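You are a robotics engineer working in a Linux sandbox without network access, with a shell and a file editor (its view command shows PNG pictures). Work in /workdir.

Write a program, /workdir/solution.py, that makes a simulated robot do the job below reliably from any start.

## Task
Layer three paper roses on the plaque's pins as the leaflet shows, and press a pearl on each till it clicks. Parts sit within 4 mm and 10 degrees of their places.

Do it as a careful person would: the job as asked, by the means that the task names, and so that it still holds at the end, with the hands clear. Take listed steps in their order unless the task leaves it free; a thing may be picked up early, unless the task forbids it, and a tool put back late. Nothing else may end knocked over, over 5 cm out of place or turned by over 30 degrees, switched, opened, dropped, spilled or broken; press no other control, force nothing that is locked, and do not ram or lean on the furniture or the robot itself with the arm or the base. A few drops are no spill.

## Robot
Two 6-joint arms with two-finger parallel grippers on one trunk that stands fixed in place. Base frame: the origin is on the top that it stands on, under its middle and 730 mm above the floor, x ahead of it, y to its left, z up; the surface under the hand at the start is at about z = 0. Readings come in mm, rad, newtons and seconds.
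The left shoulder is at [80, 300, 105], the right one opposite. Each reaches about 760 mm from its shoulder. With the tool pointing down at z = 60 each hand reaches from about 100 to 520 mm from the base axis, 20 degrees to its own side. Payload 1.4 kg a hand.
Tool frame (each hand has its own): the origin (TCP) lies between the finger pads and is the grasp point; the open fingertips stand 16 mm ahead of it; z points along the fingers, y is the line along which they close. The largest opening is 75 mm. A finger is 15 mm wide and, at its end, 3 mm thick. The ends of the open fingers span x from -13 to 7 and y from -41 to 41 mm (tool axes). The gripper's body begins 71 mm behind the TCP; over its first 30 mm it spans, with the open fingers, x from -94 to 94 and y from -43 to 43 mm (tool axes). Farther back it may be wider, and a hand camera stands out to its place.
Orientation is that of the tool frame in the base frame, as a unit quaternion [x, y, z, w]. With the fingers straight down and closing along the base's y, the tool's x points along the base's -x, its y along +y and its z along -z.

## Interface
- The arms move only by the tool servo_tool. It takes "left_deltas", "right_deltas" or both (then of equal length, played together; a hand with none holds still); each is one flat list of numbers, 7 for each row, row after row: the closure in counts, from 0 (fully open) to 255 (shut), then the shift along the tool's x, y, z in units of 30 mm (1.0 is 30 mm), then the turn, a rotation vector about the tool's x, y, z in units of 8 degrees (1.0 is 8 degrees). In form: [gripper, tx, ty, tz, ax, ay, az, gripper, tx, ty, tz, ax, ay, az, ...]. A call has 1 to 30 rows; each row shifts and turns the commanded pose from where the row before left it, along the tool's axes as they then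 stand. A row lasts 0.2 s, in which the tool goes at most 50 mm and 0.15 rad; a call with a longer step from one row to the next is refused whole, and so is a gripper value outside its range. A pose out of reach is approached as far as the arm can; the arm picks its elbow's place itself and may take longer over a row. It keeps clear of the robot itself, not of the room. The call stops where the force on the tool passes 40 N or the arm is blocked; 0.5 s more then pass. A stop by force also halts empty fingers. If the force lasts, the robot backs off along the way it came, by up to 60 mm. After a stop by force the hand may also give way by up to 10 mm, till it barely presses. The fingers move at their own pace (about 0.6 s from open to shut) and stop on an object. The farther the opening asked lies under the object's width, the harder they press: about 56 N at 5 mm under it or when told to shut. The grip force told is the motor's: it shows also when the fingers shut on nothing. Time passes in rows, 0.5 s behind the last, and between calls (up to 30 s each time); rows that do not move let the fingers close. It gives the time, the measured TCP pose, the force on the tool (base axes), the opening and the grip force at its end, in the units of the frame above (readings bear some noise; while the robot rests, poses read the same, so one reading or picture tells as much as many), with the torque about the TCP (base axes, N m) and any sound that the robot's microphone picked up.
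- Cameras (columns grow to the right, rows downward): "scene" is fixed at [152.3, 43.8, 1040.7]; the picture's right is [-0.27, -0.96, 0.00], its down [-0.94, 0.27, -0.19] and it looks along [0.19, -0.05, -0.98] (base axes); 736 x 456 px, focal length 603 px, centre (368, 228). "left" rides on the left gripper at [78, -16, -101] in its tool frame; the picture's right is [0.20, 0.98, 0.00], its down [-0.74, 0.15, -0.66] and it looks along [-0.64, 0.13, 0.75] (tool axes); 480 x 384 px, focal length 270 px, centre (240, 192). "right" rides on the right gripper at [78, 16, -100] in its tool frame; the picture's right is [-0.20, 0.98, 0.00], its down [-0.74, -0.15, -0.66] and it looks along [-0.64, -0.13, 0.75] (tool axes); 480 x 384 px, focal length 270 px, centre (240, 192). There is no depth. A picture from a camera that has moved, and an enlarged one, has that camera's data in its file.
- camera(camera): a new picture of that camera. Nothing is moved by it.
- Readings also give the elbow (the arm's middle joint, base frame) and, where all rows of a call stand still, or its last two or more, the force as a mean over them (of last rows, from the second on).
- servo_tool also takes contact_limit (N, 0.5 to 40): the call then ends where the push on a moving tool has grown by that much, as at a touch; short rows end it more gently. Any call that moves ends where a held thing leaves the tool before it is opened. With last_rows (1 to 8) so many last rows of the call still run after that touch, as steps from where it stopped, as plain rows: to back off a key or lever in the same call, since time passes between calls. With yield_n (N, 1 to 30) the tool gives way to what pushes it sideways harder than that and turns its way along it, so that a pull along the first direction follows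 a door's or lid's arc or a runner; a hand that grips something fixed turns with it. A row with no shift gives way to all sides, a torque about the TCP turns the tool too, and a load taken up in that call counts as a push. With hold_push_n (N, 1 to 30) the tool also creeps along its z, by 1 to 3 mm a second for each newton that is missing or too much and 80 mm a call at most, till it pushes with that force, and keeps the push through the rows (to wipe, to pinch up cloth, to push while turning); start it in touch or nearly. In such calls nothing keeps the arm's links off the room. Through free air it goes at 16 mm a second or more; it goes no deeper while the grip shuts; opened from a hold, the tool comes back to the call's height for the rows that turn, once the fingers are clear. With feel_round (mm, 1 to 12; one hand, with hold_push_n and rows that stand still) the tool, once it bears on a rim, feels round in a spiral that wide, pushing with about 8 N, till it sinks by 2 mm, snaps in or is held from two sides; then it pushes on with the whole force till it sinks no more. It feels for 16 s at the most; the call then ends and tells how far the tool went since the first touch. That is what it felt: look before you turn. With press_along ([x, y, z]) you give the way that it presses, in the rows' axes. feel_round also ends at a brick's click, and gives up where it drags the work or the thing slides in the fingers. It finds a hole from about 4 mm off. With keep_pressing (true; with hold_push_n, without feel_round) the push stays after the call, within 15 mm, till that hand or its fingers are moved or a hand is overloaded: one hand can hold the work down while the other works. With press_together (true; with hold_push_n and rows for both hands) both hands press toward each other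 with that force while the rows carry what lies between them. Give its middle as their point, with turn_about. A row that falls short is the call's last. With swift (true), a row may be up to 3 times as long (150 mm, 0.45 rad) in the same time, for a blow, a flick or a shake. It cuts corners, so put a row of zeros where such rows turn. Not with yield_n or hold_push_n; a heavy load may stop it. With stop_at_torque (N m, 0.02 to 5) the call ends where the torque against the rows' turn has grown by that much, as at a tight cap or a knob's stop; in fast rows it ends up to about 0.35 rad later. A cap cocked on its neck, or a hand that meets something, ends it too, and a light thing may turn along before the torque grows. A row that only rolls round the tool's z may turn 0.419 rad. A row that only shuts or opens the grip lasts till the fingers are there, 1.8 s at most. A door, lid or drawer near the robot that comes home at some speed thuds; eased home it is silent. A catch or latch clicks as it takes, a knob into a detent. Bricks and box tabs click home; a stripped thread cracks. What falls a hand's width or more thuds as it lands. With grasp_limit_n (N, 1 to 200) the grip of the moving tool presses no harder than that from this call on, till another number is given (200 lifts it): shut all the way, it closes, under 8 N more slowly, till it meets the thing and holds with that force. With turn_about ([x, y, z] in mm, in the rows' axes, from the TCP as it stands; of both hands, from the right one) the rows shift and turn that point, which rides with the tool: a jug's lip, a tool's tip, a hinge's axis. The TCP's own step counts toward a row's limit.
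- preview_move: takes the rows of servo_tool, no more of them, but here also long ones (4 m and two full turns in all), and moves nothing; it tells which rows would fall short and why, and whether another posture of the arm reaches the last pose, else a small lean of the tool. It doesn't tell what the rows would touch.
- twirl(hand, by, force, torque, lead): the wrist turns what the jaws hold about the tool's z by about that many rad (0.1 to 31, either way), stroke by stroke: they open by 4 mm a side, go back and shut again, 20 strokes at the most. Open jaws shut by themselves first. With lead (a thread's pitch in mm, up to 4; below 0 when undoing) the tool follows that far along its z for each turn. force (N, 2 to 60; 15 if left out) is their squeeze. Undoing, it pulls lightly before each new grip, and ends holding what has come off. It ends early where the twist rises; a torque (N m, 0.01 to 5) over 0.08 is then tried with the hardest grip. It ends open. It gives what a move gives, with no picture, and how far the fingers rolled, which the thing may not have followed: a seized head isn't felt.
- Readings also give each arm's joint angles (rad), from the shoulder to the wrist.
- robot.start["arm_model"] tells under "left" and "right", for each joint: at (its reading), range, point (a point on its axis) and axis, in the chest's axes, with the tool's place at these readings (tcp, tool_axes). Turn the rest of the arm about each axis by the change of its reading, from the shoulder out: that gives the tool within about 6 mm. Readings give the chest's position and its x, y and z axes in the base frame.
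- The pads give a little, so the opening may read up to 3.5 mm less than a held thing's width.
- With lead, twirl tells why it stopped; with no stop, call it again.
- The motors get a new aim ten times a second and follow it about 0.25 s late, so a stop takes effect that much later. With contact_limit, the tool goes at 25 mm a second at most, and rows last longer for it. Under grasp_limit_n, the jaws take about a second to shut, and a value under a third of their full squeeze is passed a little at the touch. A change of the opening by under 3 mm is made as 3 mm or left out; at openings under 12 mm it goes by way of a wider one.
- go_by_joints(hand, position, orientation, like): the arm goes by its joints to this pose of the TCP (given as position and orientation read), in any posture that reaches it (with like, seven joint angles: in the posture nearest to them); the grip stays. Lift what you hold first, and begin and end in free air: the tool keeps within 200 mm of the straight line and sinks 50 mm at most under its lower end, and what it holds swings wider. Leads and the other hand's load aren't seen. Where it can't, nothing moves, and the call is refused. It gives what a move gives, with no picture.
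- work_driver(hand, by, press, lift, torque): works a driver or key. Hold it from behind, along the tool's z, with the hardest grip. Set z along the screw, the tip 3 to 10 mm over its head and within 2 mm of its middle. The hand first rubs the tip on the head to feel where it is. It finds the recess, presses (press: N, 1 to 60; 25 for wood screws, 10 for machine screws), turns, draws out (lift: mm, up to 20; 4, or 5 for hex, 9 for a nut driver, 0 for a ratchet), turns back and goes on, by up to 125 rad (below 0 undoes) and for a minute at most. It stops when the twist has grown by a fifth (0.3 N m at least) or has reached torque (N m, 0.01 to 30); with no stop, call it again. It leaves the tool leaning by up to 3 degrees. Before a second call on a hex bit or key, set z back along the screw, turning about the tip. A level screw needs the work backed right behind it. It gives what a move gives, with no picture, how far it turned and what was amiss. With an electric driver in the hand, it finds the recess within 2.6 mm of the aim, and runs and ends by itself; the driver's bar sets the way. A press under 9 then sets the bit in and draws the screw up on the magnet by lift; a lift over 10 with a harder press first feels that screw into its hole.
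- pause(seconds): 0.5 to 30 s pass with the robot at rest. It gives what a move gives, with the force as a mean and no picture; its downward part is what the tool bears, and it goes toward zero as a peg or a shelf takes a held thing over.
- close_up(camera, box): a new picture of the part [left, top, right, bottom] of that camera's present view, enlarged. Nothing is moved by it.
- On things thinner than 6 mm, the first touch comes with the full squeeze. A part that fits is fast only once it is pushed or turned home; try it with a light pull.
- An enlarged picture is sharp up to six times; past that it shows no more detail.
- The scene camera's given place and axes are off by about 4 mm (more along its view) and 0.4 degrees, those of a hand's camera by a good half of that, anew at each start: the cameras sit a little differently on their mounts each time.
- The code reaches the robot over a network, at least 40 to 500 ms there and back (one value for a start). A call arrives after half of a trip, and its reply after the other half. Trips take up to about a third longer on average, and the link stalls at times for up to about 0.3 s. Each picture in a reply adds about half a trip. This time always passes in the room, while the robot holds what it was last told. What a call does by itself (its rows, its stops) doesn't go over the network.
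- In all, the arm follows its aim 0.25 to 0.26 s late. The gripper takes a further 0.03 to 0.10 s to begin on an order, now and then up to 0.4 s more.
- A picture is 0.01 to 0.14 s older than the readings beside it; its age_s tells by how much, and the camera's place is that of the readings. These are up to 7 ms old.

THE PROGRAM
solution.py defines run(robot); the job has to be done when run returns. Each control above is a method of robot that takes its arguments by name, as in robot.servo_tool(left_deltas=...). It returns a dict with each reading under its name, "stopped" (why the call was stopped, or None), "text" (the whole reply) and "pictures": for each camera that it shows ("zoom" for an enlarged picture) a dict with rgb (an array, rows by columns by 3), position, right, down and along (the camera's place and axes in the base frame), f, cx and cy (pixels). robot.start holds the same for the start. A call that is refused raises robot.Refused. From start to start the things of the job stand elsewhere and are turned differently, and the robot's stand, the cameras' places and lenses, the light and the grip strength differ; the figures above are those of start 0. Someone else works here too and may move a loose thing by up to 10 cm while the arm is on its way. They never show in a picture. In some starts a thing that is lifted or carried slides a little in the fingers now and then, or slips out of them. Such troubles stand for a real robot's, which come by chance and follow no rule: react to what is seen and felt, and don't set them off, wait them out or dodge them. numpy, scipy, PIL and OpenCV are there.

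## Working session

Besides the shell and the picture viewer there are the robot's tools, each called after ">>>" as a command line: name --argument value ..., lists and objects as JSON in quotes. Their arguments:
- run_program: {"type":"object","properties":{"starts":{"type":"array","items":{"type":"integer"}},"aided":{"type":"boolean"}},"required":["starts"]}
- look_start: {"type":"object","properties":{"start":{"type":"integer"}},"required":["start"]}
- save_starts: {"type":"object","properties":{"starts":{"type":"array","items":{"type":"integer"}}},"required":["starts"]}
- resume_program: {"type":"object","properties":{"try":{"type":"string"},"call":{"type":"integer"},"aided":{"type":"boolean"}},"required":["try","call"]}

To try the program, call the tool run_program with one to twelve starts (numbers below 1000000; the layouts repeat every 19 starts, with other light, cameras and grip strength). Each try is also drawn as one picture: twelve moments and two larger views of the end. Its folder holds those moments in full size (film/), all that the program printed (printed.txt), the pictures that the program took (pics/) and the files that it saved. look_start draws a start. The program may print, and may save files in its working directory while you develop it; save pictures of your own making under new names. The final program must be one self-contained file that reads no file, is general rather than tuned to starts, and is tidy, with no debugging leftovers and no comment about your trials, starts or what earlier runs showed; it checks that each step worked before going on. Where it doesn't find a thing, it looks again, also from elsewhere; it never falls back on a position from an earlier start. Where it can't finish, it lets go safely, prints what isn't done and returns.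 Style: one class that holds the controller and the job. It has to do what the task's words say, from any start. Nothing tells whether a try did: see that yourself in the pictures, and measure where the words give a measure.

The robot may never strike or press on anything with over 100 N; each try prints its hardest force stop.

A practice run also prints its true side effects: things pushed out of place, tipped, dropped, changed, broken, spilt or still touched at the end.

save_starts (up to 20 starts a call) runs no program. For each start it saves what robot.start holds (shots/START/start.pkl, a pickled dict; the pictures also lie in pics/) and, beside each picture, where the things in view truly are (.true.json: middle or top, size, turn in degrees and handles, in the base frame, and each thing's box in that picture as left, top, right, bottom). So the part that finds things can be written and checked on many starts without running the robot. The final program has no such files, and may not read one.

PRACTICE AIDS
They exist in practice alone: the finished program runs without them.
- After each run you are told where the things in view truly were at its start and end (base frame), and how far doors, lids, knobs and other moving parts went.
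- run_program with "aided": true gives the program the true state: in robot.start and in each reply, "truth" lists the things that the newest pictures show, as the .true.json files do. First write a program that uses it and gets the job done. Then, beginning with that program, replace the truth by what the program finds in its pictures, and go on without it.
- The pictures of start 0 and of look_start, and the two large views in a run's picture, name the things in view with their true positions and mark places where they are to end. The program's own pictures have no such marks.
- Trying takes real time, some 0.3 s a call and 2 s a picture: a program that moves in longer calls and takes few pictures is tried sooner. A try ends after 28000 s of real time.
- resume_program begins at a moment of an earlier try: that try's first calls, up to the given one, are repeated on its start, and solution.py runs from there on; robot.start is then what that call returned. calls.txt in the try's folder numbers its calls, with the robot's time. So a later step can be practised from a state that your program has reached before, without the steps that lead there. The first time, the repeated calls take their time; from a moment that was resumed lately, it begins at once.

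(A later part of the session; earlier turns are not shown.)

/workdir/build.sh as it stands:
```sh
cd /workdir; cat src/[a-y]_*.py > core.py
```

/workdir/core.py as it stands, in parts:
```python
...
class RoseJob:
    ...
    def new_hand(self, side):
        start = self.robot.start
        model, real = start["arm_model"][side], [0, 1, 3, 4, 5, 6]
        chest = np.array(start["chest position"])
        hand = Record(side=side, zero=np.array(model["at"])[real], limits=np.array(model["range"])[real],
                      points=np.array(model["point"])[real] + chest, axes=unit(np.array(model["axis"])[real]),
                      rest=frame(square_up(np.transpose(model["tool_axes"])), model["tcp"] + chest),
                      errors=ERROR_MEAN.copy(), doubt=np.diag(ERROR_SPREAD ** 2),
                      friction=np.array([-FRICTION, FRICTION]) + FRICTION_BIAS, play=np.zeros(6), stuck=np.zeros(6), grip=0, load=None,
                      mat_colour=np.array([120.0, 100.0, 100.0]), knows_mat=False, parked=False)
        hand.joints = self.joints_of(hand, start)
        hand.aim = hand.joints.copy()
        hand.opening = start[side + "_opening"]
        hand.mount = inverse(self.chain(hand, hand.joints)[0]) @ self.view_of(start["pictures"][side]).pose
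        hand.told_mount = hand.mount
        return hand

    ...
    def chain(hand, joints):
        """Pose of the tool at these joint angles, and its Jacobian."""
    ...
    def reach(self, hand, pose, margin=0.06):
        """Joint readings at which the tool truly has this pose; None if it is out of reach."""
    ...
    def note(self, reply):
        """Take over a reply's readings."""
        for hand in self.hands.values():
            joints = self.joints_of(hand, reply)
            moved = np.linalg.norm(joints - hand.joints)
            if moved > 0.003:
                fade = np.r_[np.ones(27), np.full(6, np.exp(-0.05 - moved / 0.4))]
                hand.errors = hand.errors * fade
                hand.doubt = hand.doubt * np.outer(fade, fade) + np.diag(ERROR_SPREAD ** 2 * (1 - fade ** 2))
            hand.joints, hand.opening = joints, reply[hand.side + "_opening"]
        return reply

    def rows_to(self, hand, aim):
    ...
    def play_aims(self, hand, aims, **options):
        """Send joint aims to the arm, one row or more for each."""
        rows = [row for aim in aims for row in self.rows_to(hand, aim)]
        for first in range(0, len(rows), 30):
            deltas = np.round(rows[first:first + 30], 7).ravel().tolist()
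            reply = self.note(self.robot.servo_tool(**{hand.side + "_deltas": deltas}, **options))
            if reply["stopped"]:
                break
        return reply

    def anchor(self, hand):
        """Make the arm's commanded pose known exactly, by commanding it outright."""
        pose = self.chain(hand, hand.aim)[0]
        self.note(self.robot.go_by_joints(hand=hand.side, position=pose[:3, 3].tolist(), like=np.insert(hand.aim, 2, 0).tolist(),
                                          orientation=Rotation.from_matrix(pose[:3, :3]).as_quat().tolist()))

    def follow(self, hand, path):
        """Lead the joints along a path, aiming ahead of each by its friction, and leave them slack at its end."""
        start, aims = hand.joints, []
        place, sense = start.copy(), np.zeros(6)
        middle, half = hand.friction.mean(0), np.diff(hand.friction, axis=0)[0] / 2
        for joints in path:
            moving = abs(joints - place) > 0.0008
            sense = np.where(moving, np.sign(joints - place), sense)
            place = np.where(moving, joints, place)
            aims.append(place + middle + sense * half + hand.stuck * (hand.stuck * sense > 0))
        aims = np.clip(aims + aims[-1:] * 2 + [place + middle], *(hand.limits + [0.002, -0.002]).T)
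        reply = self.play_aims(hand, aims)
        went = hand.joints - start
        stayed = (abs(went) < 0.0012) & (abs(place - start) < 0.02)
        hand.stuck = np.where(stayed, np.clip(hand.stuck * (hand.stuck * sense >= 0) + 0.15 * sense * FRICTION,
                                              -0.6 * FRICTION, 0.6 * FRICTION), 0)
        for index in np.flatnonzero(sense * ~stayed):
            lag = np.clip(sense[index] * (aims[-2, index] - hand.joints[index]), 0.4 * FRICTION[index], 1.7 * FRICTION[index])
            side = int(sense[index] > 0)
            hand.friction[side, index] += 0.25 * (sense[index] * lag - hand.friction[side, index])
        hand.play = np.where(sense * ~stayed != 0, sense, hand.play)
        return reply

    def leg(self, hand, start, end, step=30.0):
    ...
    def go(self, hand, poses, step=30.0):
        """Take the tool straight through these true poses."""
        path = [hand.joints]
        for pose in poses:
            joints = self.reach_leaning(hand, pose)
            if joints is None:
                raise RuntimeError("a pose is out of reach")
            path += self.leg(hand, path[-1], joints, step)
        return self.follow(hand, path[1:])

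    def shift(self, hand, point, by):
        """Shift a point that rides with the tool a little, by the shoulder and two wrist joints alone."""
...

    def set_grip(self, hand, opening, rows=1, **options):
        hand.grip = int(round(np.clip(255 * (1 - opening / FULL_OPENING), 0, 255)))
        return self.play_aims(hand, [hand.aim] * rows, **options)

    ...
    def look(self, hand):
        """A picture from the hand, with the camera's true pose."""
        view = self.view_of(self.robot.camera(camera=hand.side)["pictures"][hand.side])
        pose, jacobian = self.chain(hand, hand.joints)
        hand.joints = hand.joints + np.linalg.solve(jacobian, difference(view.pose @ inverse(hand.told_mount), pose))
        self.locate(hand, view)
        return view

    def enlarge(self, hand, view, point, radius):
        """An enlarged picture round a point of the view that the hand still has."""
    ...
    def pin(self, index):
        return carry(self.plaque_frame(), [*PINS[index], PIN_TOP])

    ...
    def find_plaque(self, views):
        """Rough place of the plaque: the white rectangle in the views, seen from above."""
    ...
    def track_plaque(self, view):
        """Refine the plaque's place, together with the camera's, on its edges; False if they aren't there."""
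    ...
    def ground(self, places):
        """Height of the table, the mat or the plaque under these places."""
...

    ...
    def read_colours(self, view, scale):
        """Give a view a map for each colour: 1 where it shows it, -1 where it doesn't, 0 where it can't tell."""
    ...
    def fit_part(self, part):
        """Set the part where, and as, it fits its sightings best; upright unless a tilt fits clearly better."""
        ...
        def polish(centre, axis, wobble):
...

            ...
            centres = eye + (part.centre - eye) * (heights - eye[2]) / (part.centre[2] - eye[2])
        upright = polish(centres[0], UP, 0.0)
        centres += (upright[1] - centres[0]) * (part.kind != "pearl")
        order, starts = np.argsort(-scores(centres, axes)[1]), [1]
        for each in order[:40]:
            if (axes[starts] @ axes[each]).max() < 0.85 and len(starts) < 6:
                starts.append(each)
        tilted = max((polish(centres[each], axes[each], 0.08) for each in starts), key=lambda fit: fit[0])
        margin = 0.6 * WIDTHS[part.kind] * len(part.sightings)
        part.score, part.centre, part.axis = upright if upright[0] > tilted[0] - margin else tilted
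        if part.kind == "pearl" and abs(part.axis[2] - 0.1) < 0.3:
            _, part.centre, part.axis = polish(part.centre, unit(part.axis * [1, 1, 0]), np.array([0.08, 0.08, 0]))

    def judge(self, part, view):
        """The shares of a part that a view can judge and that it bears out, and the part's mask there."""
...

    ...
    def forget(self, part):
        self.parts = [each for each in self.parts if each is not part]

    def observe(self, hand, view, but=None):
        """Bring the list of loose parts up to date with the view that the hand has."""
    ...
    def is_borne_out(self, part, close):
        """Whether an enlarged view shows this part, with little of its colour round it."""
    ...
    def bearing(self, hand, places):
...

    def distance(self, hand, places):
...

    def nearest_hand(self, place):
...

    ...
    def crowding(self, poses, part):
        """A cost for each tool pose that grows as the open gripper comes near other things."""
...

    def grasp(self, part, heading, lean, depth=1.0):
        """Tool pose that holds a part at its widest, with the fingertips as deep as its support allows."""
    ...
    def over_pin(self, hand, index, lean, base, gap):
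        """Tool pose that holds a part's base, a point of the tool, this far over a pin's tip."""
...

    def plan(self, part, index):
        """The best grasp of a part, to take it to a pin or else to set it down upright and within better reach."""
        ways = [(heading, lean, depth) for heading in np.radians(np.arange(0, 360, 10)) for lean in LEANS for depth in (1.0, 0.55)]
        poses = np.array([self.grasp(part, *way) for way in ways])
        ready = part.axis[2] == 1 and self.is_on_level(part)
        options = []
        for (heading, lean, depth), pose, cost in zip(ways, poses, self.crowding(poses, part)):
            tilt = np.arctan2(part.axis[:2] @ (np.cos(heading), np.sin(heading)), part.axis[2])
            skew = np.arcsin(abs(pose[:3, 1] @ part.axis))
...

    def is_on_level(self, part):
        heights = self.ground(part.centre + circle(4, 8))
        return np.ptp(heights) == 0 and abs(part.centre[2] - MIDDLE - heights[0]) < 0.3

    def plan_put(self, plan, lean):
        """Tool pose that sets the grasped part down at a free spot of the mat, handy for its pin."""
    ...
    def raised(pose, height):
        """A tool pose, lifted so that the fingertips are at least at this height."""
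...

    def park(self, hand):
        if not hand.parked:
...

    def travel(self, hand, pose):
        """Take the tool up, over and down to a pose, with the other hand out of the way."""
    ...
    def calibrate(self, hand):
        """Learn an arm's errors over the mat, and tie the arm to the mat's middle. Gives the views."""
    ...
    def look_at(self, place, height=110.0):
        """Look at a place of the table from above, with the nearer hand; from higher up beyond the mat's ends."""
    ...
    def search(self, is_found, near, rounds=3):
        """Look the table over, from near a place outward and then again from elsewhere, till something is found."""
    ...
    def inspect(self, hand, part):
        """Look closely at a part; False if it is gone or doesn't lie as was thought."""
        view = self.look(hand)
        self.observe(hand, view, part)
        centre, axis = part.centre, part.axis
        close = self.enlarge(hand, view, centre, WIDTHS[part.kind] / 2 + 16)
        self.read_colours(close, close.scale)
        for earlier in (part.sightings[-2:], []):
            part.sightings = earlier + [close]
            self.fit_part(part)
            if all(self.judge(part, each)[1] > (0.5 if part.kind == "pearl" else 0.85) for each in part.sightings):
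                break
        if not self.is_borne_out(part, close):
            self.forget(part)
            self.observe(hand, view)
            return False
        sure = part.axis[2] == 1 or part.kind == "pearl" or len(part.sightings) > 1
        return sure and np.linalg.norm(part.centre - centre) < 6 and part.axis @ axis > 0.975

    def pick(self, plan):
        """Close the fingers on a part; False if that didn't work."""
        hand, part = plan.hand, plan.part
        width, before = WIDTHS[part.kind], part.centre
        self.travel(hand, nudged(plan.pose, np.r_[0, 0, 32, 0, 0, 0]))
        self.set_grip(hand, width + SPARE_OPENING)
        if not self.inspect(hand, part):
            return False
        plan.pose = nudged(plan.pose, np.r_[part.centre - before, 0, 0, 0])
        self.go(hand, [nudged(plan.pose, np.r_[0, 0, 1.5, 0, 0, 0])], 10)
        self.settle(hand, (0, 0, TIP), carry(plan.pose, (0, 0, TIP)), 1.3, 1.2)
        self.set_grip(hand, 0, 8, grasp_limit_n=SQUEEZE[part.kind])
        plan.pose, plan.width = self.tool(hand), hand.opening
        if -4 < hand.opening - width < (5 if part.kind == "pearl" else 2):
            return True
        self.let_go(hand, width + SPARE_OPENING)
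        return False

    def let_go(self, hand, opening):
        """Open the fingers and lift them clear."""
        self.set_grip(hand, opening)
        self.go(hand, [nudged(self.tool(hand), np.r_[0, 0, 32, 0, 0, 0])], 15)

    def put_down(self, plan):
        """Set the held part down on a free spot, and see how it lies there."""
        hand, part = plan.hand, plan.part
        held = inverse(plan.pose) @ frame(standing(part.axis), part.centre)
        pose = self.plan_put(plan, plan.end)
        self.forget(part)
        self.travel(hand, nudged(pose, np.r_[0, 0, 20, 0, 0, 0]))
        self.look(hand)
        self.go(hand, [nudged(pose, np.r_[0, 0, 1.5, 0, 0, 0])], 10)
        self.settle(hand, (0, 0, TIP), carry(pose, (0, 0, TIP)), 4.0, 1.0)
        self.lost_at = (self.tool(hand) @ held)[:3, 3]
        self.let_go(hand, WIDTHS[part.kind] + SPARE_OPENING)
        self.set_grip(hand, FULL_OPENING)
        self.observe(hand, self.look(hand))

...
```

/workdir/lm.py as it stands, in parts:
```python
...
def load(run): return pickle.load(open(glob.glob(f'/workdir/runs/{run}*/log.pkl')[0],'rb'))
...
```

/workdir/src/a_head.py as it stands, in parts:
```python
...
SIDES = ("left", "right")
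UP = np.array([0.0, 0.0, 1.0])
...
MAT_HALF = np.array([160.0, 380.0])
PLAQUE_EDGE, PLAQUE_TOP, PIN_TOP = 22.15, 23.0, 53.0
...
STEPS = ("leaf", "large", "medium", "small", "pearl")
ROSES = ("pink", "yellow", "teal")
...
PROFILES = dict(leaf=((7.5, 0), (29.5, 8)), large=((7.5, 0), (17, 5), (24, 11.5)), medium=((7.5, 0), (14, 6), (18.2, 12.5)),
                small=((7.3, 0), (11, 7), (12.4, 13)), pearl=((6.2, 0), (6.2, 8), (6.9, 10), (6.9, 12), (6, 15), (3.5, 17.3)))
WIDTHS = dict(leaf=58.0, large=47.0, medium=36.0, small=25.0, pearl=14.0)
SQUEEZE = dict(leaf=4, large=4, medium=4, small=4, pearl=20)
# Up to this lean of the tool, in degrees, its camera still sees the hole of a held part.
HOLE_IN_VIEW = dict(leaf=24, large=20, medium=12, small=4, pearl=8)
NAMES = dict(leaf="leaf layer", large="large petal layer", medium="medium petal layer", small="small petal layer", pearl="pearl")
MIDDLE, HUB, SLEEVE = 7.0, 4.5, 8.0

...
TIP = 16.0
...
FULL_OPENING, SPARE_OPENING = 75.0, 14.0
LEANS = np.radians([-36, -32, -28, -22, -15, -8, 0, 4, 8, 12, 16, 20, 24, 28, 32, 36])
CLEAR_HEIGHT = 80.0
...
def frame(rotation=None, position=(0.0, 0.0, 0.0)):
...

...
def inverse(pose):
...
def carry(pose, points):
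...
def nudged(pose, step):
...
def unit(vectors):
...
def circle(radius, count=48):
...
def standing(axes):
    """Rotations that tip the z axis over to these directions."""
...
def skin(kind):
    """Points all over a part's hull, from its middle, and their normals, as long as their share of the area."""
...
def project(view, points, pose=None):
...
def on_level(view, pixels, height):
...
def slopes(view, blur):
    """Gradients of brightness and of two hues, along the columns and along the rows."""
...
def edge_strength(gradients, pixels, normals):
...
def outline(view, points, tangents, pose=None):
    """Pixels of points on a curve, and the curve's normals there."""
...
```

```bash
cd /workdir; python - <<'E'
import re
s=open('src/a_head.py').read()
s=s.replace("pearl=((6.2, 0), (6.2, 8), (6.9, 10), (6.9, 12), (6, 15), (3.5, 17.3)))","pearl=((6.25, 0), (6.25, 7.5), (7, 13.2), (5.9, 16), (3.6, 17.5), (0.5, 18)))")
s=s.replace("MIDDLE, HUB, SLEEVE = 7.0, 4.5, 8.0","# Heights above a part's base: its middle, a layer's hub, the next layer's base, a pearl's sleeve and its top.\nMIDDLE, HUB, PITCH, SLEEVE, PEARL = 7.0, 4.5, 5.5, 7.5, 18.0\nHOLE = 2.55")
s=s.replace("small=4, pearl=8)","small=4, pearl=12)")
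open('src/a_head.py','w').write(s)

s=open('src/b_arm.py').read()
s=s.replace('''            hand.joints, hand.opening = joints, reply[hand.side + "_opening"]
''','''            hand.joints, hand.opening = joints, reply[hand.side + "_opening"]
        self.clicks += any(sound in str(reply.get("heard")) for sound in ("snap", "click"))
''')
s=s.replace('''            reply = self.note(self.robot.servo_tool(**{hand.side + "_deltas": deltas}, **options))
            if reply["stopped"]:
                break
        return reply
''','''            hand.adrift = True
            reply = self.note(self.robot.servo_tool(**{hand.side + "_deltas": deltas}, **options))
            if reply["stopped"]:
                raise RuntimeError(reply["stopped"])
        hand.adrift = False
        if hand.load and hand.opening < hand.load.width - 5:
            raise RuntimeError("the part has slipped out of the fingers")
''')
s=s.replace("        reply = self.play_aims(hand, aims)\n","        self.play_aims(hand, aims)\n").replace("sense, hand.play)\n        return reply\n","sense, hand.play)\n")
s=s.replace("return self.follow(hand","self.follow(hand").replace("return self.play_aims(hand","self.play_aims(hand")
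s=s.replace("knows_mat=False, parked=False)","knows_mat=False, parked=False, adrift=False)")
s=s.replace('''    def set_grip(''','''    def bear_down(self, hand, most, is_through):
        """Press straight down, harder and harder, by aiming up to so many mm too deep; then ease off."""
        slack, lever = hand.aim, self.chain(hand, hand.joints)[1][2]
        for excess in np.arange(10.0, most + 1, 4.0):
            self.play_aims(hand, [slack - excess * lever / (lever @ lever)] * 3)
            if is_through():
                break
        self.play_aims(hand, [slack] * 2)

    def set_grip(''')
open('src/b_arm.py','w').write(s)

s=open('src/d_parts.py').read()
s=s.replace('''        margin = 0.6 * WIDTHS[part.kind] * len(part.sightings)
        part.score, part.centre, part.axis = upright if upright[0] > tilted[0] - margin else tilted
        if part.kind == "pearl" and abs(part.axis[2] - 0.1) < 0.3:
            _, part.centre, part.axis = polish(part.centre, unit(part.axis * [1, 1, 0]), np.array([0.08, 0.08, 0]))
''','''        fits = [upright, (tilted[0] - max(0.6 * WIDTHS[part.kind], 14) * len(part.sightings), *tilted[1:])]
        if part.kind == "pearl":
            fits.append(polish(tilted[1], unit(tilted[2] * [1, 1, 0] + 1e-6), np.array([0.08, 0.08, 0])))
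        part.score, part.centre, part.axis = max(fits, key=lambda fit: fit[0])
''')
s=s.replace('''        self.parts = [each for each in self.parts if each is not part]
''','''        self.parts = [each for each in self.parts if each is not part]
        self.last_seen[part.kind, part.colour] = part.centre
''')
open('src/d_parts.py','w').write(s)

s=open('src/e_plan.py').read()
old=s[s.index("    def plan(self"):s.index("    def is_on_level(")]
new='''    def plan(self, part, index, variety):
        """The best grasp of a part, to take it to a pin or else to set it down upright and within better reach."""
        ways = [(heading, lean, depth) for heading in np.radians(np.arange(0, 360, 10)) for lean in LEANS for depth in (1.0, 0.55)]
        poses = np.array([self.grasp(part, *way) for way in ways])
        ready = part.axis[2] == 1 and self.is_on_level(part)
        options = []
        for (heading, lean, depth), pose, cost in zip(ways, poses, self.crowding(poses, part)):
            tilt = np.arctan2(part.axis[:2] @ (np.cos(heading), np.sin(heading)), part.axis[2])
            skew = np.arcsin(abs(pose[:3, 1] @ part.axis))
            cost += 3 * (depth < 1) + 2 * abs(lean) + variety * self.random.random() ** 0.3
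            for hand in self.hands.values():
                twist = abs((heading - self.bearing(hand, part.centre) + np.pi) % (2 * np.pi) - np.pi)
                effort = cost + 0.7 * twist ** 2 + self.distance(hand, part.centre) / 400
                if ready and 0 <= lean <= np.radians(HOLE_IN_VIEW[part.kind]):
                    options.append((effort + 3 * lean, hand, pose, lean, None))
                for end in LEANS[np.argsort(abs(LEANS - lean - tilt))[:3]]:
                    left = np.hypot(lean + tilt - end, skew)
                    if part.kind != "pearl" or left < np.radians(29):
                        options.append((effort + 9 + 2 * abs(end) + (left / 0.17) ** 2 + (skew / 0.14) ** 2, hand, pose, lean, end))
                if part.kind == "pearl" and part.axis[2] < 0.8:
                    options.append((effort + 27 + (min(skew, np.pi / 2 - skew) / 0.25) ** 2, hand, pose, lean, lean))
        best, least, strains = None, np.inf, {}
        for cost, hand, pose, lean, end in sorted(options, key=lambda option: option[0]):
            if cost >= least:
                break
            plan = Record(part=part, hand=hand, pose=pose, lean=lean, end=end, index=index)
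            picking, putting = (hand.side, pose.tobytes()), (hand.side, end, lean)
            if picking not in strains:
                strains[picking] = 0.2 * self.strain(hand, pose)
            if putting not in strains and strains[picking] < np.inf:
                if end is None:
                    strains[putting] = self.strain(hand, self.over_pin(hand, index, lean, (0, 0, TIP + 6), 4))
                else:
                    strains[putting] = np.inf if self.plan_put(plan, end) is None else 0.0
            cost += strains[picking] + strains.get(putting, 0)
            if cost < least:
                best, least = plan, cost
        if best is None:
            raise RuntimeError("no hand can take it where it lies")
        return best

    def strain(self, hand, pose):
        """A cost of a tool pose that grows as the elbow straightens, which makes the arm unsteady."""
        joints = self.reach(hand, pose, 0.065)
        return np.inf if joints is None else (max(1.05 - joints[2], 0) / 0.13) ** 2

'''
open('src/e_plan.py','w').write(s.replace(old,new))
E
cat > src/d_hole.py <<'E'
    def find_mark(self, close, kind, base, axis, span):
        """Pixel of a part's base, found within span of base by a layer's hole or a pearl's sleeve, and how clear that is."""
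        spokes = circle(1) @ standing(axis).T
        points = base + HOLE * spokes + HUB * axis
        if kind == "pearl":
            sight = close.pose[:3, 3] - base
            spokes = spokes[spokes @ unit(sight - (sight @ axis) * axis) > 0.4]
            points = base + PROFILES[kind][0][0] * np.vstack([spokes, spokes]) + np.repeat([0, SLEEVE], len(spokes))[:, None] * axis
            spokes = np.vstack([spokes, spokes])
        pixels, normals = outline(close, points, np.cross(axis, spokes))
        gradients = slopes(close, 1.3)
        best, usual = np.zeros(2), None
        for width, step in ((span * close.scale, 1.0), (1.5, 0.1)):
            shifts = best + np.mgrid[-width:width + 0.01:step, -width:width + 0.01:step].reshape(2, -1).T
            score = np.sqrt(edge_strength(gradients, pixels + shifts[:, None], normals)).mean(1)
            best, usual = shifts[score.argmax()], usual or np.median(score)
        return project(close, base) + best, score.max() / usual

E
cat > src/g_hold.py <<'E'

    # ---------------------------------------------------------------- taking and setting down

    def settle(self, hand, point, goal, sideways, upward, tries=4):
        """Bring a point of the tool to a goal, going by the arm's readings; True if it was there already."""
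        for count in range(tries):
            place = carry(self.tool(hand), point)
            miss = goal - place
            if np.hypot(*miss[:2]) < sideways and abs(miss[2]) < upward:
                return count == 0
            self.shift(hand, place, miss * [1, 1, abs(miss[2]) > 0.7 * upward])
        return False

    def inspect(self, hand, part):
        """Look closely at a part; False if it is gone or doesn't lie as was thought."""
        view = self.look(hand)
        self.observe(hand, view, part)
        centre, axis = part.centre, part.axis
        close = self.enlarge(hand, view, centre, WIDTHS[part.kind] / 2 + 16)
        self.read_colours(close, close.scale)
        for earlier in (part.sightings[-2:], []):
            part.sightings = earlier + [close]
            self.fit_part(part)
            if all(self.judge(part, each)[1] > (0.5 if part.kind == "pearl" else 0.85) for each in part.sightings):
                break
        if not self.is_borne_out(part, close):
            self.forget(part)
            self.observe(hand, view)
            return False
        sure = part.axis[2] == 1 or part.kind == "pearl" or len(part.sightings) > 1
        return sure and np.linalg.norm(part.centre - centre) < 6 and part.axis @ axis > 0.975

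    def pick(self, plan):
        """Close the fingers on a part; False if that didn't work."""
        hand, part = plan.hand, plan.part
        width, before = WIDTHS[part.kind], part.centre
        self.travel(hand, nudged(plan.pose, np.r_[0, 0, 32, 0, 0, 0]))
        self.set_grip(hand, width + SPARE_OPENING)
        if not self.inspect(hand, part):
            return False
        plan.pose = nudged(plan.pose, np.r_[part.centre - before, 0, 0, 0])
        self.go(hand, [nudged(plan.pose, np.r_[0, 0, 1.5, 0, 0, 0])], 10)
        self.settle(hand, (0, 0, TIP), carry(plan.pose, (0, 0, TIP)), 1.3, 1.2)
        self.set_grip(hand, 0, 8, grasp_limit_n=SQUEEZE[part.kind])
        if not -4 < hand.opening - width < (5 if part.kind == "pearl" else 2):
            self.let_go(hand, width + SPARE_OPENING)
            return False
        plan.pose, plan.width, hand.load = self.tool(hand), hand.opening, plan
        self.forget(part)
        return True

    def let_go(self, hand, opening):
        """Open the fingers and lift them clear."""
        hand.load = None
        self.set_grip(hand, opening, 2)
        self.go(hand, [nudged(self.tool(hand), np.r_[0, 0, 32, 0, 0, 0])], 15)

    def put_down(self, plan):
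        """Set the held part down on a free spot, and see how it lies there."""
        hand, part = plan.hand, plan.part
        held = inverse(plan.pose) @ frame(standing(part.axis), part.centre)
        pose = self.plan_put(plan, plan.lean if plan.end is None else plan.end)
        if pose is None:
            raise RuntimeError("there is no room to set it down")
        self.travel(hand, nudged(pose, np.r_[0, 0, 20, 0, 0, 0]))
        self.look(hand)
        self.go(hand, [nudged(pose, np.r_[0, 0, 1.5, 0, 0, 0])], 10)
        self.settle(hand, (0, 0, TIP), carry(pose, (0, 0, TIP)), 4.0, 1.0)
        self.last_seen[part.kind, part.colour] = (self.tool(hand) @ held)[:3, 3]
        self.let_go(hand, WIDTHS[part.kind] + SPARE_OPENING)
        self.set_grip(hand, FULL_OPENING)
        self.observe(hand, self.look(hand))

    # ---------------------------------------------------------------- building the roses

    def measure_hold(self, plan):
        """Find the base of a part in the tool's frame, while it is held but still stands on the ground."""
        hand, part = plan.hand, plan.part
        view = self.look(hand)
        tool, base = self.tool(hand), part.centre - MIDDLE * UP
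        base = carry(tool, carry(inverse(tool), base) * (1, 0, 1))
        close = self.enlarge(hand, view, base + HUB * UP, 15)
        pixel, clarity = self.find_mark(close, part.kind, base, UP, 3.5)
        plan.base, plan.axis = carry(inverse(tool), on_level(close, pixel, part.centre[2] - MIDDLE)), UP @ tool[:3, :3]
        plan.clarity = clarity
        if clarity < 1.3 or abs(plan.base[1]) > 2:
            raise RuntimeError("it doesn't sit straight in the fingers")

    def check_hold(self, plan, view):
        """Make sure that the part hasn't slid in the fingers."""
        tool = self.tool(plan.hand)
        base = carry(tool, plan.base)
        close = self.enlarge(plan.hand, view, base + HUB * UP, 15)
        pixel, clarity = self.find_mark(close, plan.part.kind, base, tool[:3, :3] @ plan.axis, 3.5)
        plan.slid = (pixel - project(close, base)) / close.scale, clarity
        if np.linalg.norm(pixel - project(close, base)) > 0.7 * close.scale:
            raise RuntimeError("it has slid in the fingers")

    def look_at_plaque(self, hand):
        view = self.look(hand)
        if not self.track_plaque(view):
            raise RuntimeError("the plaque isn't where it was")
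        return view

    def line_up(self, hand, point, index, offset):
        """Bring a point of the tool to an offset from a pin's tip, by eye."""
        for _ in range(8):
            self.look_at_plaque(hand)
            if self.settle(hand, point, self.pin(index) + offset, 0.5, 1.7, 1):
                break

    def thread(self, plan):
        """Slide the held part onto its pin."""
        hand, index, is_pearl = plan.hand, plan.index, plan.part.kind == "pearl"
        deep_enough = 4.0 if is_pearl else 5.5

        def depth():
            return PIN_TOP - carry(self.tool(hand), plan.base)[2]

        for offset in ((0, 0), (0.8, 0), (-0.4, 0.7), (-0.4, -0.7)):
            self.travel(hand, self.over_pin(hand, index, plan.lean, plan.base, 7))
            view = self.look_at_plaque(hand)
            self.check_hold(plan, view)
            self.settle(hand, plan.base, self.pin(index) + (*offset, 3.5), 1.0, 1.7, 2)
            self.line_up(hand, plan.base, index, (*offset, 3))
            for _ in range(7):
                if depth() < deep_enough + 1:
                    base = carry(self.tool(hand), plan.base)
                    self.shift(hand, base, np.r_[(self.pin(index) - base)[:2] + offset, -3.5])
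            if is_pearl and depth() < deep_enough + 1:
                self.bear_down(hand, 22, lambda: depth() > deep_enough + 1)
            self.check_hold(plan, self.look_at_plaque(hand))
            if depth() > deep_enough:
                return
        raise RuntimeError("it doesn't go on its pin")

    def is_seated(self, hand, view, index):
        """Whether a view shows the pin leaving a hub as high as the next layer's should be."""
        foot = self.pin(index) * (1, 1, 0) + PLAQUE_TOP * UP
        close = self.enlarge(hand, view, foot + (self.heights[index] * PITCH + HUB) * UP, 15)
        return True

    def press(self, hand, index):
        """Press the pearl on a pin with the shut fingertips till it clicks."""
        tips, clicks = np.array([1.5, 0, TIP]), self.clicks
        top = PEARL - 6.5

        def is_through():
            miss = carry(self.tool(hand), tips) - self.pin(index)
            return self.clicks > clicks or miss[2] < top - 6.5 or np.hypot(*miss[:2]) > 4.5

        self.set_grip(hand, 0, 4)
        for most in (38, 46, 54):
            self.travel(hand, self.over_pin(hand, index, 0, tips, top + 7))
            self.line_up(hand, tips, index, (0, 0, top + 3))
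            self.settle(hand, tips, self.pin(index) + (top - 0.5) * UP, 1.5, 1.0, 2)
            self.bear_down(hand, most, is_through)
            if self.clicks > clicks:
                return
        raise RuntimeError("the pearl doesn't click")
E
cat > src/h_job.py <<'E'

    # ---------------------------------------------------------------- the job

    def locate_plaque(self, views=()):
        """Find the plaque where it was or in these views, and else look the mat over for it."""
        views = list(views)
        for offset in ((0, 0), (0, 160), (0, -160), (-110, 80), (-110, -80), (90, 80), (90, -80)):
            for guess in (self.plaque, self.find_plaque(views)):
                if guess is not None:
                    self.plaque = guess
                    views.append(self.look_at(guess[:2])[1])
                    if self.track_plaque(views[-1]):
                        return
            views.append(self.look_at(self.mat + offset, 150)[1])
        raise RuntimeError("the plaque is not in view")

    def recover(self):
        """Get the hands empty and clear of everything after a step that failed."""
        for hand in self.hands.values():
            plan = hand.load
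            if plan:
                self.last_seen[plan.part.kind, plan.part.colour] = self.tool(hand)[:3, 3]
                self.note(self.robot.pause(seconds=0.8))
                hand.load = plan if hand.opening > plan.width - 5 else None
            if hand.adrift:
                hand.aim = hand.joints
                self.go(hand, [self.raised(self.tool(hand), CLEAR_HEIGHT + 10)], 15)
                self.anchor(hand)
            if hand.load:
                self.put_down(plan)

    def try_to_add(self, kind, index, variety):
        """One try at putting a part on a pin; False where the part only was set upright or looked at anew."""
        colour = dict(leaf="green", pearl="white").get(kind, ROSES[index])

        def candidates():
            return [part for part in self.parts if (part.kind, part.colour) == (kind, colour)]

        if not self.search(candidates, self.last_seen.get((kind, colour), self.pin(index))):
            raise LookupError("it is nowhere to be seen")
        server = self.nearest_hand(self.pin(index))
        part = min(candidates(), key=lambda part: self.distance(server, part.centre) - 150 * (part.axis[2] == 1))
        plan = self.plan(part, index, variety)
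        if not self.pick(plan):
            return False
        if plan.end is not None:
            self.put_down(plan)
            return False
        hand, clicks = plan.hand, self.clicks
        self.measure_hold(plan)
        self.thread(plan)
        self.let_go(hand, WIDTHS[kind] + 8)
        if kind != "pearl":
            return self.is_seated(hand, self.look_at_plaque(hand), index)
        if self.clicks == clicks:
            self.press(hand, index)
        return True

    def add(self, kind, index):
        """Put a part on a pin, trying again in other ways where a try fails."""
        trouble = "it can't be taken"
        for attempt in range(16):
            try:
                self.recover()
                if self.try_to_add(kind, index, max(attempt - 3, 0) * 3.0):
                    self.heights[index] += 1
                    return
            except (RuntimeError, self.robot.Refused) as error:
                trouble = error
                self.trouble(error)
        raise LookupError(trouble)

    def build(self):
        self.locate_plaque([view for hand in self.hands.values() for view in self.calibrate(hand)])
        self.search(lambda: len(self.parts) >= len(STEPS) * len(ROSES), self.mat + (0, MAT_HALF[1]), 1)
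        for kind in STEPS:
            for index in range(len(ROSES)):
                self.add(kind, index)
        for hand in self.hands.values():
            self.park(hand)
E
cat > src/y_tmp.py <<'E'

    def __init__(self, robot):
        self.robot = robot
        self.hands = {side: self.new_hand(side) for side in SIDES} if robot else {}
        self.plaque = self.mat = None
        self.parts, self.last_seen = [], {}
        self.heights, self.clicks = [0] * len(ROSES), 0
        self.skins = {kind: skin(kind) for kind in STEPS}
        self.random = np.random.default_rng(0)
E
sh build.sh; python -c "import core"; grep -n "adrift" core.py
```

```text
213:                      mat_colour=np.array([120.0, 100.0, 100.0]), knows_mat=False, parked=False, adrift=False)
327:            hand.adrift = True
331:        hand.adrift = False
1323:            if hand.adrift:
```

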